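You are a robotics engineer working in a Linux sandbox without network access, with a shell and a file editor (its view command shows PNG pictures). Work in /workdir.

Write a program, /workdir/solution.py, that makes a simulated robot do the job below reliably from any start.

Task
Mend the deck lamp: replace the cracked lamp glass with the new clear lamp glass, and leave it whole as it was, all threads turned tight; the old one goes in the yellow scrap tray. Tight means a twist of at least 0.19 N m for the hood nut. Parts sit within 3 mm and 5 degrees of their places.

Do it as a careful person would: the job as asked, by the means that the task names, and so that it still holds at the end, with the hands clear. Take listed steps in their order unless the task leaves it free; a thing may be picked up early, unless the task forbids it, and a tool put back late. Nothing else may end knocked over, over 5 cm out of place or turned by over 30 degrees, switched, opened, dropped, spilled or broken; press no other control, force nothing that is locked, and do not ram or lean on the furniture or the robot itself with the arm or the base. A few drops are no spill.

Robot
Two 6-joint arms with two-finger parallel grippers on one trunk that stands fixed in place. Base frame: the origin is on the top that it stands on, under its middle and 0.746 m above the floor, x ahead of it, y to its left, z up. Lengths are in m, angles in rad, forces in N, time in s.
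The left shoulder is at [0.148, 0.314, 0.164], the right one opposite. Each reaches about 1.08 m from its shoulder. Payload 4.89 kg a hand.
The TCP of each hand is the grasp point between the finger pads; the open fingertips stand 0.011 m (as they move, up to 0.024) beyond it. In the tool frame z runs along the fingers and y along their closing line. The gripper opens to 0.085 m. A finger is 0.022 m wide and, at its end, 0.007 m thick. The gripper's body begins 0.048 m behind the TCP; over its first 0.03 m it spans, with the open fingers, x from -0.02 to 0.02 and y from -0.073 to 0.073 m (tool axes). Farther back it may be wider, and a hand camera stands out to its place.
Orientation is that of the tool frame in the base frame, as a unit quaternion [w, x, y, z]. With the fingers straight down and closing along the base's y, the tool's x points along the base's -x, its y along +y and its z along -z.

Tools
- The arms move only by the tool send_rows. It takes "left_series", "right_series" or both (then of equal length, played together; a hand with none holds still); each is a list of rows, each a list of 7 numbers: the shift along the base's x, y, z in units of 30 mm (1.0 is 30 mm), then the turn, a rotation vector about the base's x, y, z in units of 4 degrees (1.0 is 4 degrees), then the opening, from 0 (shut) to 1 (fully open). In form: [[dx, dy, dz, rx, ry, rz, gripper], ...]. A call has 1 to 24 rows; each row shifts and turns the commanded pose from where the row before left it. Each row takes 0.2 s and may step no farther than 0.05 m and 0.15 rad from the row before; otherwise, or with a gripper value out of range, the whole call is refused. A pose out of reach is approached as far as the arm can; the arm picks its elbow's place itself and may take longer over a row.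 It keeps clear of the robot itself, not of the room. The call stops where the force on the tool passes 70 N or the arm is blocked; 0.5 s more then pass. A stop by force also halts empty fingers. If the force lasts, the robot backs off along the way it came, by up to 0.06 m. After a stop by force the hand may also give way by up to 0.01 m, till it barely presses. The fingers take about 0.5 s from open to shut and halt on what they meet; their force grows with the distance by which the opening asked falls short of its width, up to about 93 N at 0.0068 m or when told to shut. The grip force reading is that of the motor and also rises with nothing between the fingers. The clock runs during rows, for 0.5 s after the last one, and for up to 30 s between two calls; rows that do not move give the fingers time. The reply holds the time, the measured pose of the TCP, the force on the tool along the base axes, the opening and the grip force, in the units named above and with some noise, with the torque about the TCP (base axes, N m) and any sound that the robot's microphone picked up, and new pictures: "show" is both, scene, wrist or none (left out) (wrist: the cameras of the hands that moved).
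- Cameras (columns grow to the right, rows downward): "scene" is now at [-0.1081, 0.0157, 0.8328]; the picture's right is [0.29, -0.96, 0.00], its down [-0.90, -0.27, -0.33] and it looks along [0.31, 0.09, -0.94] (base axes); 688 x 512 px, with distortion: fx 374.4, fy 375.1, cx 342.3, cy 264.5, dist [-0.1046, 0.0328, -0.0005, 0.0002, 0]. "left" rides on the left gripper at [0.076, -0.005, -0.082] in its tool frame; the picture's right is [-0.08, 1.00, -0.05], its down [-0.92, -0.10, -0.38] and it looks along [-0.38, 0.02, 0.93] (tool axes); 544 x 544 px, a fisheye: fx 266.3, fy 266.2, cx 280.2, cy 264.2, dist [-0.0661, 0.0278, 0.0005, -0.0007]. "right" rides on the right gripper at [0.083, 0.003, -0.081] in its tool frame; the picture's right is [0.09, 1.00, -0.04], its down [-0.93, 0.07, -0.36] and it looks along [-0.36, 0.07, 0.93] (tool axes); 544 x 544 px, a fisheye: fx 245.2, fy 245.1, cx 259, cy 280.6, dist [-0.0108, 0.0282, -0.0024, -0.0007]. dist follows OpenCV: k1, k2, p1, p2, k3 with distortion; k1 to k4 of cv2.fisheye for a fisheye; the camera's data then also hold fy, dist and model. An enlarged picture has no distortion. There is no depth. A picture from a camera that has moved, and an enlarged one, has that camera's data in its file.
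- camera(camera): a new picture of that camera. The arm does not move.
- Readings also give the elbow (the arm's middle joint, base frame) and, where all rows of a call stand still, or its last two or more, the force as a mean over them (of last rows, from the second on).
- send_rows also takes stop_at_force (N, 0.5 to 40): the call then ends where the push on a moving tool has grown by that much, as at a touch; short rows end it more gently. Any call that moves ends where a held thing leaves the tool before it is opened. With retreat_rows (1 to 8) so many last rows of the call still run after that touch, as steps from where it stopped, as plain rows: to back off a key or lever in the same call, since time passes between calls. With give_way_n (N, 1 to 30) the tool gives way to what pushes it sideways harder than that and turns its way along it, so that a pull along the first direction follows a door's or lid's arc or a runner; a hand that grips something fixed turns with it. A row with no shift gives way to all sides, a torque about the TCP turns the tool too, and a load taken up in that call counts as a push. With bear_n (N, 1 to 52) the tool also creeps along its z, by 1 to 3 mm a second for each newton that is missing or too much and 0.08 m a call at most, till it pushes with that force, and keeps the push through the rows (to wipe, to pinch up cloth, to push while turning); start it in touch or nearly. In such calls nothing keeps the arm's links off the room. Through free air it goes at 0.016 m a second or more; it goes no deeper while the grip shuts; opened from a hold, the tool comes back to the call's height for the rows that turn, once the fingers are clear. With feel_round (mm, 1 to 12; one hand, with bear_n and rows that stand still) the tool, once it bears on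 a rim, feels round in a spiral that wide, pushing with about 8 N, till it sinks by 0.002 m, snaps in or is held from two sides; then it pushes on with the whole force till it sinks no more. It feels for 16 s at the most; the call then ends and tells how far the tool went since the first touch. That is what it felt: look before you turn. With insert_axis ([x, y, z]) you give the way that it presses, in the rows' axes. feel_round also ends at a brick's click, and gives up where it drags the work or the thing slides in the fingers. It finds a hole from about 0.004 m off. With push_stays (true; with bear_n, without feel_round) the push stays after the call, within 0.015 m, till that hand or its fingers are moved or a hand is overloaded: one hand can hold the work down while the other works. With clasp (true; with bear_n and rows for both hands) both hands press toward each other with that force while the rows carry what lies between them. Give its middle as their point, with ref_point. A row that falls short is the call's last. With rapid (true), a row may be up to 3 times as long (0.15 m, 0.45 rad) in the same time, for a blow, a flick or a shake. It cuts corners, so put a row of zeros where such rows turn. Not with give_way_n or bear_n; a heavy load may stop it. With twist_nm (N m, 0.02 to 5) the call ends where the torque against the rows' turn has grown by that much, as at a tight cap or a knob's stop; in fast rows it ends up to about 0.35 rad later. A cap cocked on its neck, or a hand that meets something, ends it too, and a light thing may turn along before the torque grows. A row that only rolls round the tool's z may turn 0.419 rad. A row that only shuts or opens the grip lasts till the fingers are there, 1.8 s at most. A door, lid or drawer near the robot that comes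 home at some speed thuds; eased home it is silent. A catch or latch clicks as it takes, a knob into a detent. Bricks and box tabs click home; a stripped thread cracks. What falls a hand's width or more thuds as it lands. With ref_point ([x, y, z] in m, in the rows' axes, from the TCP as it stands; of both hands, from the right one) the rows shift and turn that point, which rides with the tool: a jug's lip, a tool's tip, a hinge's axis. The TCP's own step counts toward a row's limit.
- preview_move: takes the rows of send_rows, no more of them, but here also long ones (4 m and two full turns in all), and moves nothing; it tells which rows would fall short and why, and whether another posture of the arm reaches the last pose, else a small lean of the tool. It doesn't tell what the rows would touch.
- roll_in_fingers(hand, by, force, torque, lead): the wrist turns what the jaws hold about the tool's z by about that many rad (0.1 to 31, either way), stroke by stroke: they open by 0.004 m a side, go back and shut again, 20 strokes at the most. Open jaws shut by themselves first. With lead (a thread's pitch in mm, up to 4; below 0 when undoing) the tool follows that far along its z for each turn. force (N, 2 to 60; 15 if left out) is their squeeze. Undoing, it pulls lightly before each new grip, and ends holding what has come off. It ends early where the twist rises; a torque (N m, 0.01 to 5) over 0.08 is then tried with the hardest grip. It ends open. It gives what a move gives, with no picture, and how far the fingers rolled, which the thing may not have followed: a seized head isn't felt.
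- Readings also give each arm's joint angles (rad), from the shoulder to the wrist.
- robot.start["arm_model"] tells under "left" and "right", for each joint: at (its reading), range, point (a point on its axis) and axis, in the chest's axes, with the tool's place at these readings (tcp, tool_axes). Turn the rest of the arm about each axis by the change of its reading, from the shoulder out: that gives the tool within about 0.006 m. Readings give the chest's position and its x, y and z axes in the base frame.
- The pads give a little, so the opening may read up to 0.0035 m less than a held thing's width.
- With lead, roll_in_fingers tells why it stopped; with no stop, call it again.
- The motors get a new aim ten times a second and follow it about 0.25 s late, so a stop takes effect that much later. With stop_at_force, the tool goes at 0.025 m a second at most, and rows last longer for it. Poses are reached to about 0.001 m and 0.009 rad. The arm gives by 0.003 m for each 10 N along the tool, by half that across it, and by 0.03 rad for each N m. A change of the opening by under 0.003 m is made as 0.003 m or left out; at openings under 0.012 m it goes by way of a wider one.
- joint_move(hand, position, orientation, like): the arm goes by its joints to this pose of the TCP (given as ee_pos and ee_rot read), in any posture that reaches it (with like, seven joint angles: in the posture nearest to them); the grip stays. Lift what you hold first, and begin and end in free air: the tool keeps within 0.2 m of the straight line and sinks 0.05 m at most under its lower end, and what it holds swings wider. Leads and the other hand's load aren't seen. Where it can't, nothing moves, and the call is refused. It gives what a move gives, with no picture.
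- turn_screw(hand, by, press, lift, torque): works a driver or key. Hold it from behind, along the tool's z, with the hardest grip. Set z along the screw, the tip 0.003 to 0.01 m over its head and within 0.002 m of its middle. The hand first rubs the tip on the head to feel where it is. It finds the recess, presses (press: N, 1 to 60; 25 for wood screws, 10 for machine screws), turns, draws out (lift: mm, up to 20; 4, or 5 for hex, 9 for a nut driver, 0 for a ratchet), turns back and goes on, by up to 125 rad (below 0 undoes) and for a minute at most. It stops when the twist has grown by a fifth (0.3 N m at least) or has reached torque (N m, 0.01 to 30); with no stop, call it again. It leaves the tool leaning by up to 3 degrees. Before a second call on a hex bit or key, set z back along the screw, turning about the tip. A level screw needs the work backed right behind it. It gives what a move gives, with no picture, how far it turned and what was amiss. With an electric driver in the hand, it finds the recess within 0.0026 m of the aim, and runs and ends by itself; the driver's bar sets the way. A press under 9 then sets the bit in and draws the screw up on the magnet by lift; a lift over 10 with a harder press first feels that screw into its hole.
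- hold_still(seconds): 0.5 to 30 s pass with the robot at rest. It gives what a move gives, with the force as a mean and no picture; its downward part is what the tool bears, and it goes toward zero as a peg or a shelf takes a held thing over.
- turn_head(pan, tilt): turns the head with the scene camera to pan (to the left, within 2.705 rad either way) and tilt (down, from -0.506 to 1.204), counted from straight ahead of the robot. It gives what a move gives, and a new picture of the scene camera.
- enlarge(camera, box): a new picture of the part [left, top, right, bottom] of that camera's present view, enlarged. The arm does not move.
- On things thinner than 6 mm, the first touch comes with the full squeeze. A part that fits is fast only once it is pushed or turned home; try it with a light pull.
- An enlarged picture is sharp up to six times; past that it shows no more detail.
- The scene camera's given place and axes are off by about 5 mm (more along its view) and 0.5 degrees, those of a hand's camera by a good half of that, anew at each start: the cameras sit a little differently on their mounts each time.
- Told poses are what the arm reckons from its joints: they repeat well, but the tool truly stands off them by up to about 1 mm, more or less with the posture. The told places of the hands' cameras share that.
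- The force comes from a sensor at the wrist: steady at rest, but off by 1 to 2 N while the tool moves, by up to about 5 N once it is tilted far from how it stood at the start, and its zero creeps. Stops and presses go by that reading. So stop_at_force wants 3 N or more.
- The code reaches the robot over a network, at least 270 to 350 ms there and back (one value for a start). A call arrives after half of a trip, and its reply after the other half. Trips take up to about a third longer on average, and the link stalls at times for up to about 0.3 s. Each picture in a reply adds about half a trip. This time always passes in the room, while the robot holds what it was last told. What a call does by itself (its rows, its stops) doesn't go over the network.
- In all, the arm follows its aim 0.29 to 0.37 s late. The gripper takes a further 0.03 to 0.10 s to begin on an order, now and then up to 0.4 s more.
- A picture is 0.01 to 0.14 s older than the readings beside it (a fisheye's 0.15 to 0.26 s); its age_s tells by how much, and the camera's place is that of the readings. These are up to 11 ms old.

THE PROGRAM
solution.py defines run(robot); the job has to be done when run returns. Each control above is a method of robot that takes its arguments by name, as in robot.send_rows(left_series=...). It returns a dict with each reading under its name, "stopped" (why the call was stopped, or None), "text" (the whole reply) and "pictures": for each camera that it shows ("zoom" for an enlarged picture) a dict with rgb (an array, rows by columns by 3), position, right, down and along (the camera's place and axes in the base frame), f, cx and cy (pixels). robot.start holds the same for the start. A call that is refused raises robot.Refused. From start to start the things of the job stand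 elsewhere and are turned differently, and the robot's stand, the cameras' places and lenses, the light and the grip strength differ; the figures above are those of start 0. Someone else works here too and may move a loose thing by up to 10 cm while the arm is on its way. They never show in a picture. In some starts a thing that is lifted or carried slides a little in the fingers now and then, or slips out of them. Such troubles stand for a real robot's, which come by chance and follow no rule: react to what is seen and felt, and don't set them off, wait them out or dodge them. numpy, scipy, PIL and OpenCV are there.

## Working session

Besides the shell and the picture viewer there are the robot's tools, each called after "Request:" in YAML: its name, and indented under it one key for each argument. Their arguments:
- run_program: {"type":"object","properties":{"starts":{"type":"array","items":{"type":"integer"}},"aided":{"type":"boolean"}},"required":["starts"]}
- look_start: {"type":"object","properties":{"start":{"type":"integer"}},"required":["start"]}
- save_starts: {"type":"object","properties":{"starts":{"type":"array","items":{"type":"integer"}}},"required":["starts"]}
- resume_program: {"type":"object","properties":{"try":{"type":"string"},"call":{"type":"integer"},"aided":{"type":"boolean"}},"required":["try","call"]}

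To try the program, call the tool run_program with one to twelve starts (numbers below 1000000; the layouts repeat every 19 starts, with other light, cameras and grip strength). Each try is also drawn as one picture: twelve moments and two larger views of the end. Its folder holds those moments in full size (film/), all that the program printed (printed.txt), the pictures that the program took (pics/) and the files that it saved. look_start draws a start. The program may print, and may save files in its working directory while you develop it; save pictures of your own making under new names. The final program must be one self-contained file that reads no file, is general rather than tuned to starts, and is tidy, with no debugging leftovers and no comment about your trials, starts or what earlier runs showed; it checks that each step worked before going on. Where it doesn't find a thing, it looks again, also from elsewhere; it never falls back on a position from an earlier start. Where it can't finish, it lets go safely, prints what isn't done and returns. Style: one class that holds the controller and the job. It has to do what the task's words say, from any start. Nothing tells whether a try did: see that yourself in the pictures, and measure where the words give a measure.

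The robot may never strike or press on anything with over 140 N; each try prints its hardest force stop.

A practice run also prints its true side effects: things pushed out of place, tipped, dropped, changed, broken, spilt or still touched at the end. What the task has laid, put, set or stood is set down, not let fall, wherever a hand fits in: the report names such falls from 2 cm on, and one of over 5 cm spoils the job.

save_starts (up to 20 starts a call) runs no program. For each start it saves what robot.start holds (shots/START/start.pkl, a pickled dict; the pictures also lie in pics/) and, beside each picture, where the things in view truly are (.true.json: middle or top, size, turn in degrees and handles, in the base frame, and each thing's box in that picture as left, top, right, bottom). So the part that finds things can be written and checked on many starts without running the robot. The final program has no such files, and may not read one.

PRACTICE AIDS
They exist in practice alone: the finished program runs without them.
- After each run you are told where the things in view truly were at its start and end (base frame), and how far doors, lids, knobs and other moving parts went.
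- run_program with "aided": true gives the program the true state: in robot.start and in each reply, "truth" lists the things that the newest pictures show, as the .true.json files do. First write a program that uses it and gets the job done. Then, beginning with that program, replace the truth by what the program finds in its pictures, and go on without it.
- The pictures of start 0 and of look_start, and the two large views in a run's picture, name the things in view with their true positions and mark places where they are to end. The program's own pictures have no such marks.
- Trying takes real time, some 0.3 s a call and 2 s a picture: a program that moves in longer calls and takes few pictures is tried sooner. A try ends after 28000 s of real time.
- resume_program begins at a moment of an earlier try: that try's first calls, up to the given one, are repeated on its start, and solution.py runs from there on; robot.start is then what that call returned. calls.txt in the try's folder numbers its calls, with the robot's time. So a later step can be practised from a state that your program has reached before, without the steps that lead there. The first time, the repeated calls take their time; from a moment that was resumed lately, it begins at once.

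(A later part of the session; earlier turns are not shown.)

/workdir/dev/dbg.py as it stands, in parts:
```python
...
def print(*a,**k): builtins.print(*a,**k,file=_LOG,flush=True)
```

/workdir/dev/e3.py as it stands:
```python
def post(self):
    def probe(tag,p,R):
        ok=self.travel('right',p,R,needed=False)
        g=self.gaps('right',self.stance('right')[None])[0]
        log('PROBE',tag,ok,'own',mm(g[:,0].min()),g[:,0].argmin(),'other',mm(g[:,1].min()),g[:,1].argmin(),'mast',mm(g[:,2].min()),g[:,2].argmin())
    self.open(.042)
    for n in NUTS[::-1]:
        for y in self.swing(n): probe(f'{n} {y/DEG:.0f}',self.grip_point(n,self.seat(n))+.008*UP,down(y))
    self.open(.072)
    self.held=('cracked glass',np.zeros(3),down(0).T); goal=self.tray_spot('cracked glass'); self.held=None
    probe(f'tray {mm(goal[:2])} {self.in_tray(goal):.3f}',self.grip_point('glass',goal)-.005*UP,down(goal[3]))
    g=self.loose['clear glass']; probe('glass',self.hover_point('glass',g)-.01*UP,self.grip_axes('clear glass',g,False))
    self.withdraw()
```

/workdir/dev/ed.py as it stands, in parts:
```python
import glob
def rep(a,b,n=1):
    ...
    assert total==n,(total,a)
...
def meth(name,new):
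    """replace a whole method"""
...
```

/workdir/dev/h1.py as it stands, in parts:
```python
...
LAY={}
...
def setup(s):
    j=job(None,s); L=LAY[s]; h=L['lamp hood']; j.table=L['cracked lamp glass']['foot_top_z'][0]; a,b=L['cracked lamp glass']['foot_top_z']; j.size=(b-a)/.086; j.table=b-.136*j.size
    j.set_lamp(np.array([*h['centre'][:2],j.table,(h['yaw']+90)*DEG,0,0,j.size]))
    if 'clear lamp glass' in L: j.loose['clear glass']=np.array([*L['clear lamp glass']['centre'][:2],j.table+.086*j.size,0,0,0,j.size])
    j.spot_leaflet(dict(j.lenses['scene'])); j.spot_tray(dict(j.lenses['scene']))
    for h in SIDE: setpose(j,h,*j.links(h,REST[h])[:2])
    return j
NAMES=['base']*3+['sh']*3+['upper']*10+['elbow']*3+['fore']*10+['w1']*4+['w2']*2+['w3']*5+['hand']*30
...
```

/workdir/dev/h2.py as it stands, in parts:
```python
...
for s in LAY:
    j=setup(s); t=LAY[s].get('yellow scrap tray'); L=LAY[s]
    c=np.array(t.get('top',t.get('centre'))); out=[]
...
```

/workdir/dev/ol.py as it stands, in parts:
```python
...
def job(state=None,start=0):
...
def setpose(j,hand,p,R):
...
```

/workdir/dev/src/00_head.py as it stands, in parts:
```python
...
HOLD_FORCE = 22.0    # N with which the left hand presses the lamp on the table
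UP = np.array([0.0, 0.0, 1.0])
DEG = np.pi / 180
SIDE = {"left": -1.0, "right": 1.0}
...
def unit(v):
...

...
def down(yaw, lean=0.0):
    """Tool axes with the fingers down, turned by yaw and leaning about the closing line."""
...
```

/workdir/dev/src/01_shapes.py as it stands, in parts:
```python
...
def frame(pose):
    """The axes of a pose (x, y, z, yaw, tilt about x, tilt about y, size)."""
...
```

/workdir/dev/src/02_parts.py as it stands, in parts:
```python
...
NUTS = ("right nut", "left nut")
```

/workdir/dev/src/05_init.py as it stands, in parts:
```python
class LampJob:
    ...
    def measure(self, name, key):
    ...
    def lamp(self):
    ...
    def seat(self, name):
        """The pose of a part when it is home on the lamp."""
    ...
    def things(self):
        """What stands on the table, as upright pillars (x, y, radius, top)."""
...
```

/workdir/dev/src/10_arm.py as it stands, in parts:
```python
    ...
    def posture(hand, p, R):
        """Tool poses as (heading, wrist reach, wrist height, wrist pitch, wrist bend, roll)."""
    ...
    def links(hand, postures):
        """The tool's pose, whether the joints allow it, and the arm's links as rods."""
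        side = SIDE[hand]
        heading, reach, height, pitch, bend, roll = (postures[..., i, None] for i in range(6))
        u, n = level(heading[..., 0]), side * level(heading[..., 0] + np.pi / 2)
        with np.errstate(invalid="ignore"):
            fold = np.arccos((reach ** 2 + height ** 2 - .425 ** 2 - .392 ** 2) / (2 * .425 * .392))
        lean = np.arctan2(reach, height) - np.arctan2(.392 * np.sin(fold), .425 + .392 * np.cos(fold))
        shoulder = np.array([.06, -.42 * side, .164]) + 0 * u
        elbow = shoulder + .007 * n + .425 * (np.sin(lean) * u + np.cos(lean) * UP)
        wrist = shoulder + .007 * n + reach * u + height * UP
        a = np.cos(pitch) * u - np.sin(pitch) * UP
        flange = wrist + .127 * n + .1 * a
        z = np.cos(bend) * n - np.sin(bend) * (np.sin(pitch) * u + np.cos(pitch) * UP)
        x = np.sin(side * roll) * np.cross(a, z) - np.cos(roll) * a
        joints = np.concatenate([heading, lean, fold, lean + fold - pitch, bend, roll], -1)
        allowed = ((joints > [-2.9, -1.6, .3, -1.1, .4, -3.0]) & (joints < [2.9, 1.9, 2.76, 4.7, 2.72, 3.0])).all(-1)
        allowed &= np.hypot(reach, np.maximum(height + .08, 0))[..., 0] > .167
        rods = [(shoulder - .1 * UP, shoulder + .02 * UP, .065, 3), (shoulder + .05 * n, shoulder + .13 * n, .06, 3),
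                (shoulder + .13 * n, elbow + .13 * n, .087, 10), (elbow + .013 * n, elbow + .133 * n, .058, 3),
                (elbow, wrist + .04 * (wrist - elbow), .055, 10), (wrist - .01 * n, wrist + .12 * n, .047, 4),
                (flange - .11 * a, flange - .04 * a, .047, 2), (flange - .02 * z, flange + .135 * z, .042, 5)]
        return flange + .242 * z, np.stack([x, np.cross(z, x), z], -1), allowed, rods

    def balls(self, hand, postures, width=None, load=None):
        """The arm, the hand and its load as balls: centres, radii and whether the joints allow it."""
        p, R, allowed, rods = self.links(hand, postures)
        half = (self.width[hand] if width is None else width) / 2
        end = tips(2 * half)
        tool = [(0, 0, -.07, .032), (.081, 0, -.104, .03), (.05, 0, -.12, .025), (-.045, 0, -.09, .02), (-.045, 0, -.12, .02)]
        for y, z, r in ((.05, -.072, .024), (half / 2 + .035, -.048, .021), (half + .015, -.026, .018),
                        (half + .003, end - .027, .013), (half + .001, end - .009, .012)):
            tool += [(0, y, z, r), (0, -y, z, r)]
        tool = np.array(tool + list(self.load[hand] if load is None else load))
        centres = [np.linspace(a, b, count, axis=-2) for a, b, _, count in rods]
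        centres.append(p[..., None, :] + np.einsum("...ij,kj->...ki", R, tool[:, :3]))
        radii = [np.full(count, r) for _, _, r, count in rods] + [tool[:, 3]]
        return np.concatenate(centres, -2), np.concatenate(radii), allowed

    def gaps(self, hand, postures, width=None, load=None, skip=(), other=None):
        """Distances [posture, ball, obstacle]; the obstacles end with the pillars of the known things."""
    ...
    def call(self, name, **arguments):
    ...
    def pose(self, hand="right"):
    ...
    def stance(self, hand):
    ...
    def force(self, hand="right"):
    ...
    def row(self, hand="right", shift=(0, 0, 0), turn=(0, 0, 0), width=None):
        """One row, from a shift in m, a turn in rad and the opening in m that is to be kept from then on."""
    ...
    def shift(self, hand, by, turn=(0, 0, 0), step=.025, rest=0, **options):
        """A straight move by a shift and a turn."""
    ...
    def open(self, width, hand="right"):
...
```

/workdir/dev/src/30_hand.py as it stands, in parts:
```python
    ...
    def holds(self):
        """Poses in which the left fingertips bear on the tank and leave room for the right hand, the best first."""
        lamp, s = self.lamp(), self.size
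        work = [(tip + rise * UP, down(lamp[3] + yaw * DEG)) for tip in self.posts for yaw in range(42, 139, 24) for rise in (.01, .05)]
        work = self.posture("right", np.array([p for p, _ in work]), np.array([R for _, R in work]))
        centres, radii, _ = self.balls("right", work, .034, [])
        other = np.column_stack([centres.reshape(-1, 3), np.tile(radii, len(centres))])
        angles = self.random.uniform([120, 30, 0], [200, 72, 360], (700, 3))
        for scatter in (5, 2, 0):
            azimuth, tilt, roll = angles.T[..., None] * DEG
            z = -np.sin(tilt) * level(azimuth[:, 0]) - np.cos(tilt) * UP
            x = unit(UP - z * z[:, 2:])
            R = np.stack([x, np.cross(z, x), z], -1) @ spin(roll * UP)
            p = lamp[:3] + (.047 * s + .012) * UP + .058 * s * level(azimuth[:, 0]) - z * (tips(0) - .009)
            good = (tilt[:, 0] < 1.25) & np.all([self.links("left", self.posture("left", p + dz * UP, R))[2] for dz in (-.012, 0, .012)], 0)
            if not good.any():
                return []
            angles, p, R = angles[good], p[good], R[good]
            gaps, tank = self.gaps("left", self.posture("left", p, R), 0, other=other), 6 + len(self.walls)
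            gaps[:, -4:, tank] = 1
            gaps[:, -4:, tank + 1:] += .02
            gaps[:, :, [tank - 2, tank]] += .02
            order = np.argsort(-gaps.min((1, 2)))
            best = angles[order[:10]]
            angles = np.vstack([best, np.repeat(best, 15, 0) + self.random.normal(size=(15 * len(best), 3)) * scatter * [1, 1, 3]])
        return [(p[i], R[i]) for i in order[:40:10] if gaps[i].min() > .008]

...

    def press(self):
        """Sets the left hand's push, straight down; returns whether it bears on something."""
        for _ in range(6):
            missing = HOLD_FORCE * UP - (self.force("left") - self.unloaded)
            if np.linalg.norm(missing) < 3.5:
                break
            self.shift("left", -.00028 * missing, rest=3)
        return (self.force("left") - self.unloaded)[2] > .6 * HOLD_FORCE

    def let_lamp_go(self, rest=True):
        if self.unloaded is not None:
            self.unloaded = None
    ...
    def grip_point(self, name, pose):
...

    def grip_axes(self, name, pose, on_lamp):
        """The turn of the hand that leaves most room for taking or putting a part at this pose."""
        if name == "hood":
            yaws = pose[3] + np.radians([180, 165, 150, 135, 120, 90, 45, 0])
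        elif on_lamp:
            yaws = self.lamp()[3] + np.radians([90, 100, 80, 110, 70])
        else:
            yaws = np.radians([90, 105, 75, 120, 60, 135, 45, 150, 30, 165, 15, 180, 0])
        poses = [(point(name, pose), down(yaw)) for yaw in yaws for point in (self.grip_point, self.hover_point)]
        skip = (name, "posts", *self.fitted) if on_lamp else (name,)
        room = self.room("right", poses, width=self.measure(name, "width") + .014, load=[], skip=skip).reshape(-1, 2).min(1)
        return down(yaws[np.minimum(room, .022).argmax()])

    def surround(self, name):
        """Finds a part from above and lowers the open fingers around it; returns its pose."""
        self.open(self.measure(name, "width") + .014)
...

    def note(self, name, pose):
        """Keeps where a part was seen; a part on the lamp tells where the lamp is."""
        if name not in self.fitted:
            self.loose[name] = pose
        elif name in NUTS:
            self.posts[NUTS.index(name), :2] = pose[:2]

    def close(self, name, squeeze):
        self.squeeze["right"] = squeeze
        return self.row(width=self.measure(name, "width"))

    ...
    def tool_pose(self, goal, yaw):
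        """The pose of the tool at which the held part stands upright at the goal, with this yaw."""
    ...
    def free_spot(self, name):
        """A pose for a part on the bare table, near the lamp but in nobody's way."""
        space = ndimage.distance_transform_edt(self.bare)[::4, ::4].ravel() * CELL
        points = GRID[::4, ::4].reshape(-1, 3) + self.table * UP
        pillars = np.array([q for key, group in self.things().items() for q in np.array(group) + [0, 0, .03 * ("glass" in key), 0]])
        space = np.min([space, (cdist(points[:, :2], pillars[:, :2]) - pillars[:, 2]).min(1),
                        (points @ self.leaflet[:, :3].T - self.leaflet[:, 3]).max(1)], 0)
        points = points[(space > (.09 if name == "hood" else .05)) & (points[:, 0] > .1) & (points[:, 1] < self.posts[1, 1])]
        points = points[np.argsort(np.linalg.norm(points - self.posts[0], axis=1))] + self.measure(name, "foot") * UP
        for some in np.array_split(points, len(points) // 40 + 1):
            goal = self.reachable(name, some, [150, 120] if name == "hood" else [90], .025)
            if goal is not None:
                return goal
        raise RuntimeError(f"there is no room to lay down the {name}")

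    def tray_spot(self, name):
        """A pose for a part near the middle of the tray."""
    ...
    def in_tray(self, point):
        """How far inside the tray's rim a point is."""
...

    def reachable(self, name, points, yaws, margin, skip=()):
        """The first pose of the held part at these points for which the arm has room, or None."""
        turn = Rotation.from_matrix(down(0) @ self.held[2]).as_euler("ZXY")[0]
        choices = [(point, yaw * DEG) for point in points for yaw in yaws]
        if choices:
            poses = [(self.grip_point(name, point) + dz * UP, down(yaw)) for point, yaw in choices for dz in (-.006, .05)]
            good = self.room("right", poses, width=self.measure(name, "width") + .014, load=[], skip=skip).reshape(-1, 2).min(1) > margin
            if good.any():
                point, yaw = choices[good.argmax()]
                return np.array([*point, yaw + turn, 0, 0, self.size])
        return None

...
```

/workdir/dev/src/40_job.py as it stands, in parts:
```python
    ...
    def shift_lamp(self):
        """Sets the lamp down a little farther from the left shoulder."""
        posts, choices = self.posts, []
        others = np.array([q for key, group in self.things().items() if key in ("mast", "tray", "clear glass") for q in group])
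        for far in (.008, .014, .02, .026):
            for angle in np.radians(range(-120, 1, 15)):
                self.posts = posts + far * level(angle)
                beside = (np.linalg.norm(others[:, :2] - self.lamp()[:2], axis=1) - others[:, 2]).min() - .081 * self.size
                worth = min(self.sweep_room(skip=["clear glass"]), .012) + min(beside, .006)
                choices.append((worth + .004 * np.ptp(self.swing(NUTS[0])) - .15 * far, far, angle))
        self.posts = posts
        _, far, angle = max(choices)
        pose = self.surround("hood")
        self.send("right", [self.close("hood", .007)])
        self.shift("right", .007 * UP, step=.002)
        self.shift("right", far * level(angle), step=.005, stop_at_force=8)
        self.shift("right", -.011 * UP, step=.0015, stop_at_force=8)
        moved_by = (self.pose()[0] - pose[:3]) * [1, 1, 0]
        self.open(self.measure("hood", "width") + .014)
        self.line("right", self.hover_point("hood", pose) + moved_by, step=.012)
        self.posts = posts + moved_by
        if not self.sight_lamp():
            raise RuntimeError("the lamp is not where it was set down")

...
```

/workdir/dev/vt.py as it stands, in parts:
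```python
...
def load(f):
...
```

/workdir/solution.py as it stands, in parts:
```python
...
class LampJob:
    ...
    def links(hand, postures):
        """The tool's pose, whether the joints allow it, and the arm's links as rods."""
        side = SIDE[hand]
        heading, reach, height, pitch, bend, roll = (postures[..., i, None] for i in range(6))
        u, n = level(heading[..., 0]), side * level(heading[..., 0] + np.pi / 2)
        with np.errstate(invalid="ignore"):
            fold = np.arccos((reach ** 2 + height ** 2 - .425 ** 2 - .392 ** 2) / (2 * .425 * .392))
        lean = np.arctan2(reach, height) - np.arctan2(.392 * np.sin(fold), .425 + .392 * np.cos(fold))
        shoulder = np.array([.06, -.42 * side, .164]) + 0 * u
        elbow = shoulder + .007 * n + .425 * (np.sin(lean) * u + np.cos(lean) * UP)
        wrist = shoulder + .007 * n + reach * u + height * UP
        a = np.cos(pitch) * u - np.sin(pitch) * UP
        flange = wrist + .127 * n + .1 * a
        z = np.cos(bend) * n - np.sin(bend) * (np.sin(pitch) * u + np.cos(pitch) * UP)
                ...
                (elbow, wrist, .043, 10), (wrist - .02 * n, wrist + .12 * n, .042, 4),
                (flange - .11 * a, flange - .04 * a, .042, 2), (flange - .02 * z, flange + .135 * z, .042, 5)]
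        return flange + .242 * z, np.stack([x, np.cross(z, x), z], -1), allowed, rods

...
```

```bash
cd /workdir/dev; grep -B1 -h "PROBE left\|PROBE glass" ../runs/027_start19/log.txt | cut -c1-120; cat > x8.py <<'E'
from h1 import *
def show(st,poses):
    j=job(f'/workdir/runs/027_start{st}/state_*_s99.b64',st%19)
    setpose(j,'left',*j.aim['left'])
    q=j.stance('left'); b,rb,_=j.balls('left',q,0); print(st,q.round(2))
    rods=j.links('left',q)[3]; wr=rods[5][0]; n=unit(rods[5][1]-rods[5][0]); wr=wr+.01*n; f=unit(rods[4][1]-rods[4][0])
    for p,y,w in poses:
        a,ra,_=j.balls('right',j.posture('right',np.array(p)/1000,down(y*DEG)),w,[])
        D=np.linalg.norm(a[:,None]-b,axis=-1)-ra[:,None]-rb
        o=[np.unravel_index(k,D.shape) for k in np.argsort(D.ravel())[:5]]
        d=a[o[0][0]]-wr
        print('  ',y,[(f'{NAMES[i]}{i}-L{NAMES[m]}{m}',int(D[i,m]*1000)) for i,m in o],'rel wrist n,f,t',(np.array([d@n,d@f,d@np.cross(n,f)])*1000).round())
show(0,[([30,186.3,157],y,.0417) for y in (48,60,70,81,88,100,120,144)]+[([23,293.6,101.6],105,.073)])
show(19,[([30,186.3,157],y,.0417) for y in (48,60,70,81,88,100,120,144)])
show(8,[([160.4,207.7,122.8],112.6,.0725)])
E
python3 x8.py
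```

```text
56 [116] <lambda>.post.probe.travel r p[19.6 186.1 154.9] y47.9 [-0.3  0.1] F[ 0.5  0.  -0.4] T-0.01 w42.0 g0 
PROBE left nut 48 True own [137.1] 46 other [20.4] 41 mast [39.5] 33
57 [120] <lambda>.post.probe.travel r p[19.8 186.1 155.1] y143.8 [-0.1 -0.3] F[0.5 0.2 0. ] T-0.02 w42.0 g0 
PROBE left nut 144 True own [88.4] 41 other [19.4] 35 mast [40.6] 33
--
62 [133] <lambda>.post.probe.travel r p[23.5 290.6 101.0] y119.6 [-0.1 -0.1] F[ 0.4  0.2 -0.2] T0.01 w72.0 g0 
PROBE glass True own [89.4] 41 other [16.4] 46 mast [53.8] 15
0 [-2.13  0.32  0.04  0.9   2.61  0.46]
   48 [('hand41-Lfore26', 8), ('w335-Lfore22', 10), ('w336-Lfore23', 11), ('w335-Lfore23', 13), ('hand41-Lfore27', 13)] rel wrist n,f,t [-93. -64.   2.]
   60 [('w335-Lfore22', 10), ('w336-Lfore23', 11), ('w335-Lfore23', 13), ('w337-Lfore24', 16), ('w336-Lfore24', 18)] rel wrist n,f,t [-107. -240.   -6.]
   70 [('w335-Lfore22', 10), ('w336-Lfore23', 11), ('w335-Lfore23', 13), ('hand45-Lfore26', 15), ('w337-Lfore24', 16)] rel wrist n,f,t [-107. -240.   -6.]
   81 [('w335-Lfore22', 10), ('w336-Lfore23', 11), ('hand45-Lfore26', 12), ('w335-Lfore23', 13), ('hand45-Lfore27', 15)] rel wrist n,f,t [-107. -240.   -6.]
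   88 [('w335-Lfore22', 10), ('hand45-Lfore26', 10), ('w336-Lfore23', 11), ('hand45-Lfore27', 13), ('w335-Lfore23', 13)] rel wrist n,f,t [-107. -240.   -6.]
   100 [('w335-Lfore22', 10), ('hand45-Lfore26', 11), ('w336-Lfore23', 11), ('hand45-Lfore27', 11), ('w335-Lfore23', 13)] rel wrist n,f,t [-107. -240.   -6.]
   120 [('w335-Lfore22', 10), ('w336-Lfore23', 11), ('w335-Lfore23', 13), ('w337-Lfore24', 16), ('hand45-Lfore27', 17)] rel wrist n,f,t [-107. -240.   -6.]
   144 [('w335-Lfore22', 10), ('w336-Lfore23', 11), ('w335-Lfore23', 13), ('w337-Lfore24', 16), ('hand44-Lfore25', 16)] rel wrist n,f,t [-107. -240.   -6.]
   105 [('w233-Lfore24', -9), ('w132-Lfore24', -4), ('w233-Lfore23', 0), ('w233-Lfore25', 1), ('w234-Lfore23', 1)] rel wrist n,f,t [ -89. -166.  -25.]
19 [-2.15  0.34  0.04  0.94  2.57 -1.64]
   48 [('hand41-Lfore26', 13), ('w335-Lfore22', 14), ('w336-Lfore23', 18), ('w335-Lfore23', 19), ('hand41-Lfore27', 21)] rel wrist n,f,t [-97. -70. -16.]
   60 [('w335-Lfore22', 14), ('w336-Lfore23', 18), ('w335-Lfore23', 19), ('w234-Lfore23', 23), ('w337-Lfore24', 24)] rel wrist n,f,t [-110. -247.  -17.]
   70 [('w335-Lfore22', 14), ('w336-Lfore23', 18), ('w335-Lfore23', 19), ('w234-Lfore23', 23), ('w337-Lfore24', 24)] rel wrist n,f,t [-110. -247.  -17.]
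   81 [('w335-Lfore22', 14), ('w336-Lfore23', 18), ('w335-Lfore23', 19), ('w234-Lfore23', 23), ('w337-Lfore24', 24)] rel wrist n,f,t [-110. -247.  -17.]
   88 [('w335-Lfore22', 14), ('w336-Lfore23', 18), ('w335-Lfore23', 19), ('w234-Lfore23', 23), ('hand45-Lfore26', 24)] rel wrist n,f,t [-110. -247.  -17.]
   100 [('w335-Lfore22', 14), ('w336-Lfore23', 18), ('w335-Lfore23', 19), ('w234-Lfore23', 23), ('hand45-Lfore26', 24)] rel wrist n,f,t [-110. -247.  -17.]
   120 [('w335-Lfore22', 14), ('w336-Lfore23', 18), ('w335-Lfore23', 19), ('w234-Lfore23', 23), ('w337-Lfore24', 24)] rel wrist n,f,t [-110. -247.  -17.]
   144 [('w335-Lfore22', 14), ('w336-Lfore23', 18), ('w335-Lfore23', 19), ('w234-Lfore23', 23), ('w337-Lfore24', 24)] rel wrist n,f,t [-110. -247.  -17.]
8 [-1.64  0.17 -0.03 -0.6   2.39  0.09]
   112.6 [('hand45-Lfore26', 12), ('w234-Lfore22', 16), ('hand47-Lfore27', 16), ('w234-Lfore23', 17), ('hand45-Lfore27', 19)] rel wrist n,f,t [-76. -65.  51.]
```

```bash
cd /workdir/dev; cat > p.py <<'E'
from ed import *
rep("(wrist - .01 * n, wrist + .12 * n, .047, 4)","(wrist - .01 * n, wrist + .12 * n, .042, 4)")
rep("flange - .04 * a, .047, 2)","flange - .04 * a, .042, 2)")
rep("((.05, -.072, .024),","((.05, -.072, .027),")
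rep("""            gaps[:, :, [tank - 2, tank]] += .02
""","""            gaps[:, :, [1, tank - 2, tank]] += [.01, .02, .02]
""")
meth("press",'''
    def press(self):
        """Sets the left hand's push, straight down; returns whether the fingertips alone bear it."""
        for _ in range(6):
            missing = HOLD_FORCE * UP - (self.force("left") - self.unloaded)
            if np.linalg.norm(missing) < 3.5:
                break
            if "leant on" in self.now["text"] or self.shift("left", -.00028 * missing, rest=3):
                return False
        return (self.force("left") - self.unloaded)[2] > .6 * HOLD_FORCE
''')
meth("grip_axes",'''
    def grip_axes(self, name, pose, on_lamp):
        """The turn of the hand that leaves most room for taking or putting a part at this pose."""
        if name == "hood":
            yaws = pose[3] + np.radians([180, 165, 150, 135, 120, 90, 45, 0])
        elif on_lamp:
            yaws = self.lamp()[3] + np.radians([90, 100, 80, 110, 70, 120, 60])
        else:
            yaws = np.radians([90, 105, 75, 120, 60, 135, 45, 150, 30, 165, 15, 180, 0])
        choices = [down(yaw, SCRAP_LEAN * (name == "cracked glass")) for yaw in yaws]
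        poses = [(point(name, pose), R) for R in choices for point in (self.grip_point, self.hover_point)]
        skip = (name, "posts", *self.fitted) if on_lamp else (name,)
        room = self.room("right", poses, width=self.measure(name, "width") + .014, load=[], skip=skip).reshape(-1, 2).min(1)
        return choices[np.minimum(room, .018).argmax()]
''')
rep("""UP = np.array([0.0, 0.0, 1.0])
""","""SCRAP_LEAN = .26     # rad by which the hand leans on the cracked glass, to reach a tray close to the shoulder
UP = np.array([0.0, 0.0, 1.0])
""")
meth("reachable",'''
    def reachable(self, name, points, yaws, margin, skip=()):
        """The first pose of the held part at these points for which the arm has room, or None."""
        turn = Rotation.from_matrix(down(0) @ self.held[2]).as_euler("ZXY")[0]
        goals = np.array([[*point, yaw * DEG + turn, 0, 0, self.size] for point in points for yaw in yaws])
        if not len(goals):
            return None
        poses = [self.tool_pose(goal[:3] + dz * UP, goal[3]) for goal in goals for dz in (-.006, .05)]
        good = self.room("right", poses, width=self.measure(name, "width") + .014, load=[], skip=skip).reshape(-1, 2).min(1) > margin
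        return goals[good.argmax()] if good.any() else None
''')
meth("note",'''
    def note(self, name, pose):
        """Keeps where a part was seen; a part on the lamp tells where the lamp is."""
        if name not in self.fitted:
            self.loose[name] = pose
        elif name in NUTS:
            self.posts[NUTS.index(name), :2] = pose[:2]
        else:
            self.posts[:, :2] += pose[:2] - self.lamp()[:2]
''')
meth("swing",'''
    def turning_room(self, name, yaws):
        """Whether the open hand has room around a nut on the lamp, for each of these yaws."""
        poses = [(self.grip_point(name, self.seat(name)), down(yaw)) for yaw in yaws]
        return self.room("right", poses, width=.036, load=[], skip=("posts", *self.fitted)) > .008

    def swing(self, name):
        """The yaws between which the hand that is around a nut can turn, the lower one first."""
        R, ends = self.aim["right"][1], []
        for step in (-6 * DEG, 6 * DEG):
            yaws = np.arctan2(-R[1, 0], -R[0, 0]) + step * np.arange(18)
            clear = self.turning_room(name, yaws) & ((yaws - self.lamp()[3] - np.pi / 2) / step < 8.2)
            count = np.r_[clear[1:], False].argmin()
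            while count and "right hand would fall short" in self.call("preview_move", right_series=[self.row(turn=step * UP)] * (count + 1)):
                count -= 1
            ends.append(yaws[count])
        if ends[1] - ends[0] < 10 * DEG:
            raise RuntimeError(f"the hand has no room to turn the {name}")
        return np.array(ends)
''')
rep("""choices.append((worth + .004 * np.ptp(self.swing(NUTS[0])) - .15 * far, far, angle))""",
"""worth += .007 * self.turning_room(NUTS[0], self.lamp()[3] + np.radians(range(42, 139, 6))).mean()
                choices.append((worth - .15 * far, far, angle))""")
E
python3 p.py; cat > h3.py <<'E'
from h1 import *
for s in LAY:
    j=setup(s)
    if s in (0,16,15): j.posts+=[0.005,-.018,0]
    H=j.holds(); lamp=j.lamp()
    if not H: print(s,'none'); continue
    q=j.posture('left',H[0][0]-.012*UP,H[0][1]); setpose(j,'left',H[0][0]-.012*UP,H[0][1]); j.width['left']=0
    G=j.gaps('left',q[None],0)[0]
    keys=[k for k,v in j.things().items() for _ in v]; gi=8+keys.index('clear glass') if 'clear glass' in keys else 0
    sw=[''.join('.#'[int(not v)] for v in j.turning_room(n,lamp[3]+np.radians(range(42,139,6)))) for n in NUTS]
    t=LAY[s]['yellow scrap tray']; c=np.array(t.get('top',t.get('centre')))
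    j.tray=cv2.boxPoints(((c[0]*1000,c[1]*1000),(t['size'][0]*1000,t['size'][1]*1000),t['yaw']))[:,None]/1000
    n='cracked glass'; R=j.grip_axes(n,j.seat(n),True); p=j.grip_point(n,j.seat(n)); room=j.room('right',[(p,R),(p+.06*UP,R)],width=.074,load=[],skip=(n,'posts',*j.fitted)).min()
    j.held=n,R.T@(j.seat(n)[:3]-p),R.T@frame(j.seat(n))
    try: g=j.tray_spot(n); tr=(round(j.in_tray(g),3),round(j.room('right',[j.tool_pose(g,g[3])],width=.074,load=[],skip=('tray',))[0],3))
    except RuntimeError: tr=None
    print(s,lamp[:2],q.round(2),len(H),'glass',int(G[16:,gi].min()*1000),NAMES[16+G[16:,gi].argmin()],'mast',int(G[:,2].min()*1000),'own',int(G[:,0].min()*1000),NAMES[G[:,0].argmin()],sw,'scrap',round(room,3),tr)
E
python3 h3.py; python3 -c "
from h1 import *
print(LAY[7]['yellow scrap tray'])"
```

```text
0 [0.028 0.135] [-2.13  0.34  0.04  0.93  2.55 -2.74] 2 glass 119 hand mast 35 own 11 hand ['######.......####', '#################'] scrap 0.015 (0.065, np.float64(0.05))
1 [0.164 0.126] [-1.63  0.17  0.03 -0.08  2.46  1.58] 4 glass 95 fore mast 28 own 22 hand ['.................', '.................'] scrap 0.019 (0.067, np.float64(0.05))
2 [0.137 0.129] [-1.75  0.17  0.03 -0.03  2.51  1.73] 4 glass 184 fore mast 40 own 18 hand ['.................', '..####...........'] scrap 0.022 (0.071, np.float64(0.038))
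3 [0.137 0.054] [-1.7   0.17 -0.04 -0.55  2.49 -2.81] 4 glass 40 fore mast 26 own 25 w2 ['.................', '.................'] scrap 0.025 (0.07, np.float64(0.025))
4 [0.145 0.147] [-1.76  0.16  0.03  0.04  2.53 -2.86] 4 glass 127 fore mast 34 own 12 w2 ['.................', '..#####..........'] scrap 0.024 (0.064, np.float64(0.053))
5 [0.142 0.046] [-1.61  0.16 -0.04 -0.6   2.37 -2.93] 4 glass 12 fore mast 20 own 20 w2 ['.................', '.................'] scrap 0.02 (0.068, np.float64(0.05))
6 [0.134 0.138] [-1.8   0.26  0.05  0.54  2.57  1.61] 4 glass 179 hand mast 22 own 12 hand ['.................', '#.......###......'] scrap 0.022 (0.066, np.float64(0.052))
7 [0.138 0.04 ] [-1.57  0.16 -0.02 -0.59  2.29  0.11] 4 glass 2 fore mast 18 own 18 w2 ['.................', '.................'] scrap 0.024 (0.058, np.float64(0.022))
8 [0.139 0.039] [-1.54  0.17  0.01 -0.48  2.22  0.02] 4 glass 34 fore mast 17 own 22 w2 ['.................', '.................'] scrap 0.02 (0.063, np.float64(0.027))
10 [0.151 0.033] [-1.5   0.16 -0.01 -0.59  2.22 -1.33] 4 glass 108 hand mast 13 own 18 w2 ['.................', '.................'] scrap 0.01 (0.069, np.float64(0.051))
11 [0.15  0.027] [-1.49  0.17 -0.01 -0.58  2.19 -0.17] 4 glass 72 fore mast 14 own 17 hand ['.................', '.................'] scrap 0.023 (0.065, np.float64(0.044))
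12 [0.136 0.151] [-1.79  0.16  0.02  0.08  2.58 -2.83] 4 glass 62 fore mast 34 own 9 w2 ['.................', '########.........'] scrap 0.015 (0.07, np.float64(0.053))
13 [0.14  0.142] [-1.76  0.16  0.03  0.01  2.51 -2.72] 4 glass 126 fore mast 37 own 12 w2 ['.................', '.######..........'] scrap 0.021 (0.066, np.float64(0.054))
14 [0.14  0.143] [-1.78  0.17  0.01  0.07  2.58 -2.79] 4 glass 49 fore mast 25 own 14 hand ['.................', '.######..........'] scrap 0.016 (0.063, np.float64(0.024))
15 [0.113 0.131] [-1.85  0.16  0.02 -0.01  2.55 -2.85] 4 glass 132 fore mast 37 own 12 w2 ['.................', '######...........'] scrap 0.019 (0.069, np.float64(0.057))
16 [0.096 0.124] [-1.95  0.17  0.01  0.05  2.61  1.8 ] 4 glass 171 fore mast 55 own 13 hand ['.................', '#####............'] scrap 0.025 (0.062, np.float64(0.05))
17 [0.156 0.121] [-1.63  0.17  0.03 -0.12  2.41 -1.78] 4 glass 127 fore mast 29 own 18 w2 ['.................', '.................'] scrap 0.012 (0.07, np.float64(0.05))
18 [0.142 0.121] [-1.72  0.16  0.03 -0.1   2.47  0.4 ] 4 glass 120 fore mast 60 own 15 w2 ['.................', '.................'] scrap 0.024 (0.071, np.float64(0.054))
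{'name': 'yellow scrap tray', 'top': [0.057, -0.234, -0.001], 'size': [0.125, 0.171], 'yaw': -96.0}
```

```bash
cd /workdir/dev; cat > p.py <<'E'
from ed import *
rep("""self.gaps("left", self.posture("left", p, R), 0, other=other), 6 + len(self.walls)""","""self.gaps("left", self.posture("left", p - .012 * UP, R), 0, other=other), 6 + len(self.walls)""")
rep("""            gaps[:, -4:, tank + 1:] += .02
            gaps[:, :, [1, tank - 2, tank]] += [.01, .02, .02]
""","""            gaps[:, -4:, tank + 1:] += .02
            gaps[:, :, [tank - 2, tank]] += .03
""")
rep("if gaps[i].min() > .008]","if gaps[i].min() > .004]")
E
python3 p.py; python3 h3.py
```

```text
0 none
1 [0.164 0.126] [-1.66  0.17  0.02 -0.09  2.51 -2.84] 4 glass 89 fore mast 22 own 18 w2 ['.................', '.................'] scrap 0.023 (0.067, np.float64(0.051))
2 [0.137 0.129] [-1.78  0.17  0.01 -0.01  2.57 -2.7 ] 4 glass 183 fore mast 31 own 13 hand ['.................', '.................'] scrap 0.018 (0.071, np.float64(0.038))
3 [0.137 0.054] [-1.69  0.16 -0.04 -0.55  2.48  0.43] 4 glass 40 fore mast 22 own 23 w2 ['.................', '.................'] scrap 0.025 (0.07, np.float64(0.025))
4 [0.145 0.147] [-1.8   0.17  0.02  0.13  2.61 -2.75] 4 glass 131 fore mast 32 own 11 hand ['.................', '.................'] scrap 0.019 (0.064, np.float64(0.052))
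5 [0.142 0.046] [-1.59  0.17 -0.02 -0.54  2.33 -2.92] 4 glass 19 fore mast 16 own 19 w2 ['.................', '.................'] scrap 0.022 (0.068, np.float64(0.05))
6 [0.134 0.138] [-1.84  0.17  0.02  0.13  2.62  1.73] 4 glass 122 fore mast 51 own 8 hand ['.................', '.................'] scrap 0.025 (0.066, np.float64(0.052))
7 [0.138 0.04 ] [-1.57  0.17 -0.01 -0.52  2.28  0.1 ] 4 glass 15 fore mast 14 own 23 w2 ['.................', '.................'] scrap 0.022 (0.058, np.float64(0.022))
8 [0.139 0.039] [-1.57  0.17 -0.   -0.53  2.27  0.02] 4 glass 22 fore mast 20 own 19 w2 ['.................', '.................'] scrap 0.025 (0.063, np.float64(0.027))
10 [0.151 0.033] [-1.49  0.16 -0.01 -0.59  2.2  -1.28] 4 glass 107 hand mast 16 own 17 w2 ['.................', '.................'] scrap 0.009 (0.069, np.float64(0.051))
11 [0.15  0.027] [-1.51  0.16 -0.03 -0.65  2.22 -0.12] 4 glass 69 fore mast 19 own 17 w2 ['.................', '.................'] scrap 0.025 (0.065, np.float64(0.044))
12 [0.136 0.151] [-1.84  0.16  0.    0.15  2.66  1.87] 3 glass 56 fore mast 61 own 8 hand ['.................', '.................'] scrap 0.024 (0.07, np.float64(0.053))
13 [0.14  0.142] [-1.81  0.16  0.01  0.07  2.6  -2.77] 4 glass 124 fore mast 33 own 12 w2 ['.................', '.................'] scrap 0.02 (0.066, np.float64(0.054))
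14 [0.14  0.143] [-1.8   0.16  0.    0.08  2.62  1.79] 4 glass 41 fore mast 51 own 11 hand ['.................', '.................'] scrap 0.024 (0.063, np.float64(0.024))
15 [0.113 0.131] [-1.89  0.16  0.01  0.01  2.62 -1.44] 4 glass 128 fore mast 57 own 9 w2 ['.................', '.................'] scrap 0.018 (0.069, np.float64(0.057))
16 [0.096 0.124] [-1.98  0.16 -0.01  0.01  2.69 -2.61] 4 glass 159 fore mast 54 own 8 hand ['.................', '.................'] scrap 0.025 (0.062, np.float64(0.05))
17 [0.156 0.121] [-1.7   0.17  0.02 -0.07  2.53 -2.78] 4 glass 129 fore mast 21 own 18 hand ['.................', '.................'] scrap 0.023 (0.07, np.float64(0.051))
18 [0.142 0.121] [-1.75  0.17  0.02 -0.08  2.53 -2.76] 4 glass 119 fore mast 27 own 15 w2 ['.................', '.................'] scrap 0.02 (0.071, np.float64(0.054))
```

```bash
cd /workdir/dev; cat > p.py <<'E'
from ed import *
rep("""            gaps[:, :, [tank - 2, tank]] += .03
""","""            gaps[:, :, [tank - 2, tank]] += .03
            gaps[:, :, 1] = np.maximum(gaps[:, :, 1], .007 + .15 * gaps[:, :, 1])
""")
E
python3 p.py; cat > h4.py <<'E'
from h1 import *
for d in ([0,0],[.005,-.018],[.013,-.022],[.02,-.016],[.026,-.015],[0,-.026]):
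  for seed in (0,1):
    j=setup(0); j.posts+=[*d,0]; j.random=np.random.default_rng(seed)
    H=j.holds(); lamp=j.lamp()
    if not H: print(d,'none'); continue
    q=j.posture('left',H[0][0]-.012*UP,H[0][1]); setpose(j,'left',H[0][0]-.012*UP,H[0][1]); j.width['left']=0
    G=j.gaps('left',q[None],0)[0]
    keys=[k for k,v in j.things().items() for _ in v]; gi=8+keys.index('clear glass') if 'clear glass' in keys else 0
    sw=[''.join('.#'[int(not v)] for v in j.turning_room(n,lamp[3]+np.radians(range(42,139,6)))) for n in NUTS]
    print(d,lamp[:2],q.round(2),len(H),'glass',int(G[:,gi].min()*1000),NAMES[G[:,gi].argmin()],'mast',int(G[:,2].min()*1000),NAMES[G[:,2].argmin()],'own',int(G[:,0].min()*1000),NAMES[G[:,0].argmin()],sw)
E
python3 h4.py
```

```text
[0, 0] [0.023 0.153] [-2.2   0.32  0.03  0.95  2.56  1.72] 4 glass 94 hand mast 80 hand own 7 hand ['######...........', '#################']
[0, 0] [0.023 0.153] [-2.19  0.32  0.03  0.96  2.56 -2.7 ] 4 glass 101 hand mast 61 hand own 9 hand ['######...........', '#################']
[0.005, -0.018] [0.028 0.135] [-2.14  0.34  0.03  0.95  2.56  1.34] 4 glass 99 sh mast 46 hand own 8 hand ['######.......####', '#################']
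[0.005, -0.018] [0.028 0.135] [-2.14  0.34  0.04  0.94  2.56 -2.79] 4 glass 99 sh mast 41 hand own 12 hand ['######.......####', '#################']
[0.013, -0.022] [0.036 0.131] [-2.1   0.34  0.04  0.94  2.56  0.47] 4 glass 98 sh mast 47 hand own 8 hand ['#####.........##.', '#################']
[0.013, -0.022] [0.036 0.131] [-2.11  0.34  0.03  0.95  2.57 -2.68] 4 glass 98 sh mast 25 hand own 8 hand ['#####.........##.', '#################']
[0.02, -0.016] [0.043 0.137] [-2.1   0.33  0.04  0.92  2.57  0.47] 4 glass 97 hand mast 55 hand own 7 hand ['####.............', '#################']
[0.02, -0.016] [0.043 0.137] [-2.1   0.32  0.03  0.92  2.58 -2.88] 4 glass 98 sh mast 43 hand own 12 hand ['####.............', '#................']
[0.026, -0.015] [0.049 0.138] [-2.08  0.33  0.04  0.93  2.57  0.42] 4 glass 97 sh mast 50 hand own 9 hand ['###..............', '#................']
[0.026, -0.015] [0.049 0.138] [-2.07  0.33  0.04  0.94  2.55  0.55] 4 glass 96 sh mast 44 hand own 7 hand ['###..............', '#################']
[0, -0.026] [0.023 0.127] [-2.14  0.35  0.03  0.95  2.56  1.34] 4 glass 99 sh mast 38 hand own 8 hand ['######....#######', '#################']
[0, -0.026] [0.023 0.127] [-2.2   0.16 -0.    0.02  2.65 -2.57] 4 glass 27 fore mast 89 hand own 7 hand ['######....#######', '###......######..']
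```

```bash
cd /workdir/dev; cat > h4.py <<'E'
from h1 import *
for d in ([.013,-.022],[.02,-.016],[.03,-.01],[.03,-.02],[.025,-.03],[.038,-.012],[.06,-.02]):
  for seed in (0,1):
    j=setup(0); j.posts+=[*d,0]; j.random=np.random.default_rng(seed)
    H=j.holds(); lamp=j.lamp()
    if not H: print(d,'none'); continue
    q=j.posture('left',H[0][0]-.012*UP,H[0][1]); setpose(j,'left',H[0][0]-.012*UP,H[0][1]); j.width['left']=0
    G=j.gaps('left',q[None],0)[0]
    sw=[''.join('.#'[int(not v)] for v in j.turning_room(n,lamp[3]+np.radians(range(42,139,6)))) for n in NUTS]
    b,rb,_=j.balls('left',q,0)
    work=[(j.posts[1] + rise * UP, down(lamp[3] + yaw * DEG)) for yaw in range(42, 139, 12) for rise in (.01, .05)]
    a,ra,_=j.balls('right',j.posture('right',np.array([p for p,_ in work]),np.array([R for _,R in work])),.034)
    D=(np.linalg.norm(a[:,:,None]-b,axis=-1)-ra[:,None]-rb); o={}
    for r in (0,1):
      E=D[r::2].min(0)
      for i in range(len(ra)):
        for m in range(len(rb)): k=NAMES[i]+'-L'+NAMES[m]+str(r); o[k]=min(o.get(k,1),E[i,m])
    print(d,q.round(2),'mast',int(G[:,2].min()*1000),'own',int(G[:,0].min()*1000),G[:,0].argmin(),sw,[(k,int(v*1000)) for k,v in sorted(o.items(),key=lambda x:x[1])[:4]])
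E
python3 h4.py
```

```text
[0.013, -0.022] [-2.1   0.34  0.04  0.94  2.56  0.47] mast 47 own 8 45 ['#####.........##.', '#################'] [('hand-Lfore1', 2), ('hand-Lfore0', 2), ('w3-Lfore1', 4), ('w3-Lfore0', 6)]
[0.013, -0.022] [-2.11  0.34  0.03  0.95  2.57 -2.68] mast 25 own 8 46 ['#####.........##.', '#################'] [('hand-Lfore1', 3), ('hand-Lfore0', 4), ('w3-Lfore1', 5), ('w3-Lfore0', 7)]
[0.02, -0.016] [-2.1   0.33  0.04  0.92  2.57  0.47] mast 55 own 7 45 ['####.............', '#################'] [('hand-Lfore1', 2), ('hand-Lfore0', 4), ('w3-Lfore1', 5), ('w3-Lfore0', 8)]
[0.02, -0.016] [-2.1   0.32  0.03  0.92  2.58 -2.88] mast 43 own 12 44 ['####.............', '#................'] [('hand-Lfore1', 2), ('hand-Lfore0', 5), ('w3-Lfore1', 7), ('w3-Lfore0', 9)]
[0.03, -0.01] [-2.07  0.32  0.04  0.92  2.57  0.41] mast 55 own 9 45 ['##...............', '#................'] [('hand-Lfore1', 2), ('hand-Lfore0', 3), ('w3-Lfore1', 6), ('w3-Lfore0', 10)]
[0.03, -0.01] [-2.09  0.31  0.03  0.91  2.59 -2.85] mast 43 own 11 46 ['##...............', '#................'] [('hand-Lfore1', 2), ('hand-Lfore0', 6), ('w3-Lfore1', 9), ('w3-Lfore0', 12)]
[0.03, -0.02] [-2.06  0.33  0.03  0.93  2.58  0.44] mast 45 own 8 45 ['##...............', '#................'] [('hand-Lfore0', 3), ('hand-Lfore1', 3), ('w3-Lfore1', 8), ('w3-Lfore0', 11)]
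[0.03, -0.02] [-2.06  0.33  0.03  0.94  2.57  1.5 ] mast 37 own 11 45 ['##...............', '#................'] [('hand-Lfore1', 3), ('hand-Lfore0', 3), ('w3-Lfore1', 8), ('w3-Lfore0', 11)]
[0.025, -0.03] [-2.06  0.34  0.03  0.91  2.58  0.4 ] mast 36 own 9 45 ['###..............', '#................'] [('hand-Lfore1', 2), ('hand-Lfore0', 3), ('w3-Lfore1', 8), ('w3-Lfore0', 10)]
[0.025, -0.03] [-2.07  0.33  0.03  0.91  2.6   1.59] mast 36 own 11 44 ['###..............', '#................'] [('hand-Lfore1', 2), ('hand-Lfore0', 6), ('w3-Lfore1', 11), ('w3-Lfore0', 12)]
[0.038, -0.012] [-2.06  0.31  0.03  0.92  2.6   0.33] mast 51 own 7 42 ['#................', '#................'] [('hand-Lfore1', 4), ('hand-Lfore0', 6), ('w3-Lfore1', 11), ('w3-Lfore0', 14)]
[0.038, -0.012] [-2.05  0.32  0.03  0.92  2.58  0.39] mast 51 own 9 45 ['#................', '#................'] [('hand-Lfore1', 4), ('hand-Lfore0', 4), ('w3-Lfore1', 9), ('w3-Lfore0', 13)]
[0.06, -0.02] [-1.99  0.31  0.03  0.87  2.62  1.66] mast 42 own 7 44 ['.................', '#................'] [('hand-Lfore1', 4), ('hand-Lfore0', 8), ('w3-Lfore1', 19), ('w3-Lfore0', 21)]
[0.06, -0.02] [-1.97  0.32  0.03  0.9   2.6   1.6 ] mast 34 own 10 44 ['.................', '#................'] [('hand-Lfore0', 4), ('hand-Lfore1', 5), ('w3-Lfore1', 17), ('w3-Lfore0', 19)]
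```

```bash
cd /workdir/dev; cat fit_self.py | head -50; cat x6.py | head -60; python3 -c "
import numpy as np,pickle
d=np.load('self.npz'); print({k:d[k].shape for k in d})
p=pickle.load(open('probe2.pkl','rb')); print(type(p),len(p),p[0] if isinstance(p,list) else p.keys())"
```

```text
import pickle,re,numpy as np,sys
exec(open('src/00_head.py').read()+open('src/10_arm.py').read())
np.set_printoptions(precision=4,suppress=True,linewidth=170)
C=[];Y=[];first=[]
for f in sys.argv[1:]:
    out,cr=pickle.load(open(f,'rb'))
    for cs,t in out:
        bad=set()
        if 'fall short' in t:
            bad=set(map(int,re.search(r'short: row ([\d, ]+)\(',t).group(1).replace(',',' ').split()))
        for i in range(1,25):
            C.append(cs[i]); Y.append(i in bad)
            if i in bad: first.append((i,cs[i],cs[i]-cs[0])); break
C=np.array(C);Y=np.array(Y); print(len(Y),Y.sum())
J=LampJob(); J.width={'left':0}; J.load={'left':[]}
P,r,ok=J.balls('left',C,0,[])
F={}
S=P.shape[1]
for i in range(S):
    for j in range(i+1,S): F[(i,j)]=np.linalg.norm(P[:,i]-P[:,j],axis=-1)-r[i]-r[j]
    F[(i,'z')]=P[:,i,2]-r[i]
    F[(i,'y')]=P[:,i,1]-r[i]
    F[(i,'mast')]=(cdist(P[:,i],MAST[:,:3])-MAST[:,3]).min(1)-r[i]
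    F[(i,'foot')]=np.linalg.norm(P[:,i]-[.06,.42,0.02],axis=-1)-r[i]
F['reach']=np.hypot(C[:,1],C[:,2]); F['bend']=-C[:,4]
left=Y.copy()
for _ in range(10):
    best=[]
    for k,v in F.items():
        th=np.sort(v[~Y])[3]; n=(left&(v<th)).sum(); best.append((int(n),k,round(float(th),4)))
    best.sort(key=lambda b:-b[0]); print(best[:4],left.sum()); best=best[0]; left&=~(F[best[1]]<best[2])
D=np.array([f[2] for f in first if f[0]<=2]); print(len(D),(D/np.array([.3,.06,.08,.7,.3,1.0])*24).mean(0))
for f in first:
    if f[0]>2: print(f[0],f[1])
print('-----')
c0=out[0][0][0]; sc=np.array([.3,.06,.08,.7,.3,1.0])
X=(C-c0)/sc; near=np.linalg.norm(X,axis=1)<.7
Xn=np.c_[X[near],np.ones(near.sum())]; y=Y[near]*2-1.
from scipy.optimize import minimize
w=minimize(lambda w: np.logaddexp(0,-y*(Xn@w)).sum()+1e-4*w@w,np.zeros(7)).x
print(near.sum(),((Xn@w>0)!=(y>0)).sum(),w/np.linalg.norm(w[:6]), 'per unit',w[:6]/sc/np.linalg.norm(w[:6]))
res=[]
for k,v in F.items():
    g=np.linalg.lstsq(Xn,v[near],rcond=None)[0]
    if np.linalg.norm(g[:6])>1e-4: res.append((round(float(-unit(g[:6])@unit(w[:6])),3),k,round(float(g[6]),3)))
print(sorted(res,key=lambda r:-r[0])[:15])
def joints(c):
    fold=np.arccos((c[...,1]**2+c[...,2]**2-.425**2-.392**2)/(2*.425*.392)); lean=np.arctan2(c[...,1],c[...,2])-np.arctan2(.392*np.sin(fold),.425+.392*np.cos(fold))
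    return np.degrees(np.stack([c[...,0],lean,fold,lean+fold-c[...,3],c[...,4],c[...,5]],-1))
print(joints(c0))
    def job(self):
        import pickle,re,time
        self.width['left']=0; self.table=-.1; self.leaflet=np.array([[-1,0,0,-2.]])
        a=self.stance('left'); b=a+[-.25,.05,.06,.2,-.2,0]
        self.send('left',self.rows_along('left',[a,a+[0,0,.02,0,0,0],b])); self.log('back','left')
        out=[]
        lamps=np.array([(.164,.126),(.137,.054),(.15,.027),(.136,.151),(.023,.153),(.06,.14),(.14,.04),(.1,.14)])
        while len(out)<260:
            C=np.array([*(lamps[self.random.integers(len(lamps))]+self.random.normal(size=2)*.008),-.004]); s=.94
            az,tilt,roll=self.random.uniform([120,30,0],[200,72,360],(60,3)).T*DEG; o=level(az); z=-np.sin(tilt)[:,None]*o-np.cos(tilt)[:,None]*UP
            x=unit(UP-z*z[:,2:]); R=np.stack([x,np.cross(z,x),z],-1)@spin(roll[:,None]*UP)
            p=C+(.045*s)*UP+.058*s*o-z*(tips(0)-.009); c=self.posture('left',p,R); c=c[self.links('left',c)[2]]
            if not len(c): continue
            m=self.gaps('left',c).min((1,2)); 
            if m.max()<.012: continue
            g=c[m.argmax()]; n=g+[-.1,.04,.05,0,-.1,0]
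            cs=np.vstack([np.linspace(self.stance('left'),n,9)[:-1],np.linspace(n,g,17)]); P,Q=self.links('left',cs)[:2]
            rows=[self.row('left',d,t) for d,t in zip(np.diff(P,axis=0),Rotation.from_matrix(Q[1:]@Q[:-1].transpose(0,2,1)).as_rotvec())]
            r=self.robot.preview_move(left_series=rows); t=r['text']; m=re.search(r'short: row (\d+)',t)
            if len(out)<3: print(r)
            out.append((cs,int(m.group(1)) if m else 99,t))
        pickle.dump(out,open('probe.pkl','wb'))
def run(robot):
    LampJob(robot).job()
{'C': (5160, 6), 'Y': (5160,), 'P': (5160, 55, 3), 'r': (55,)}
<class 'list'> 260 (array([[-1.97464924,  0.20468911,  0.01630724, -0.51872811,  2.31512876,
         0.74008015],
       [-1.9677128 ,  0.20716868,  0.03123416, -0.45187496,  2.28668405,
         0.66980085],
       [-1.96077636,  0.20964826,  0.04616107, -0.38502181,  2.25823933,
         0.59952154],
       [-1.95383992,  0.21212783,  0.06108798, -0.31816865,  2.22979462,
         0.52924223],
       [-1.94690348,  0.21460741,  0.0760149 , -0.2513155 ,  2.2013499 ,
         0.45896292],
       [-1.93996703,  0.21708698,  0.09094181, -0.18446235,  2.17290519,
         0.38868361],
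       [-1.93303059,  0.21956656,  0.10586873, -0.1176092 ,  2.14446047,
         0.31840431],
       [-1.92609415,  0.22204613,  0.12079564, -0.05075604,  2.11601576,
         0.248125  ],
       [-1.91915771,  0.2245257 ,  0.13572255,  0.01609711,  2.08757104,
         0.17784569],
       [-1.91290771,  0.2220257 ,  0.13259755,  0.01609711,  2.09382104,
         0.17784569],
       [-1.90665771,  0.2195257 ,  0.12947255,  0.01609711,  2.10007104,
         0.17784569],
       [-1.90040771,  0.2170257 ,  0.12634755,  0.01609711,  2.10632104,
         0.17784569],
       [-1.89415771,  0.2145257 ,  0.12322255,  0.01609711,  2.11257104,
         0.17784569],
       [-1.88790771,  0.2120257 ,  0.12009755,  0.01609711,  2.11882104,
         0.17784569],
       [-1.88165771,  0.2095257 ,  0.11697255,  0.01609711,  2.12507104,
         0.17784569],
       [-1.87540771,  0.2070257 ,  0.11384755,  0.01609711,  2.13132104,
         0.17784569],
       [-1.86915771,  0.2045257 ,  0.11072255,  0.01609711,  2.13757104,
         0.17784569],
       [-1.86290771,  0.2020257 ,  0.10759755,  0.01609711,  2.14382104,
         0.17784569],
       [-1.85665771,  0.1995257 ,  0.10447255,  0.01609711,  2.15007104,
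         0.17784569],
       [-1.85040771,  0.1970257 ,  0.10134755,  0.01609711,  2.15632104,
         0.17784569],
       [-1.84415771,  0.1945257 ,  0.09822255,  0.01609711,  2.16257104,
         0.17784569],
       [-1.83790771,  0.1920257 ,  0.09509755,  0.01609711,  2.16882104,
         0.17784569],
       [-1.83165771,  0.1895257 ,  0.09197255,  0.01609711,  2.17507104,
         0.17784569],
       [-1.82540771,  0.1870257 ,  0.08884755,  0.01609711,  2.18132104,
         0.17784569],
       [-1.81915771,  0.1845257 ,  0.08572255,  0.01609711,  2.18757104,
         0.17784569]]), 99, 'every row is in reach')
```

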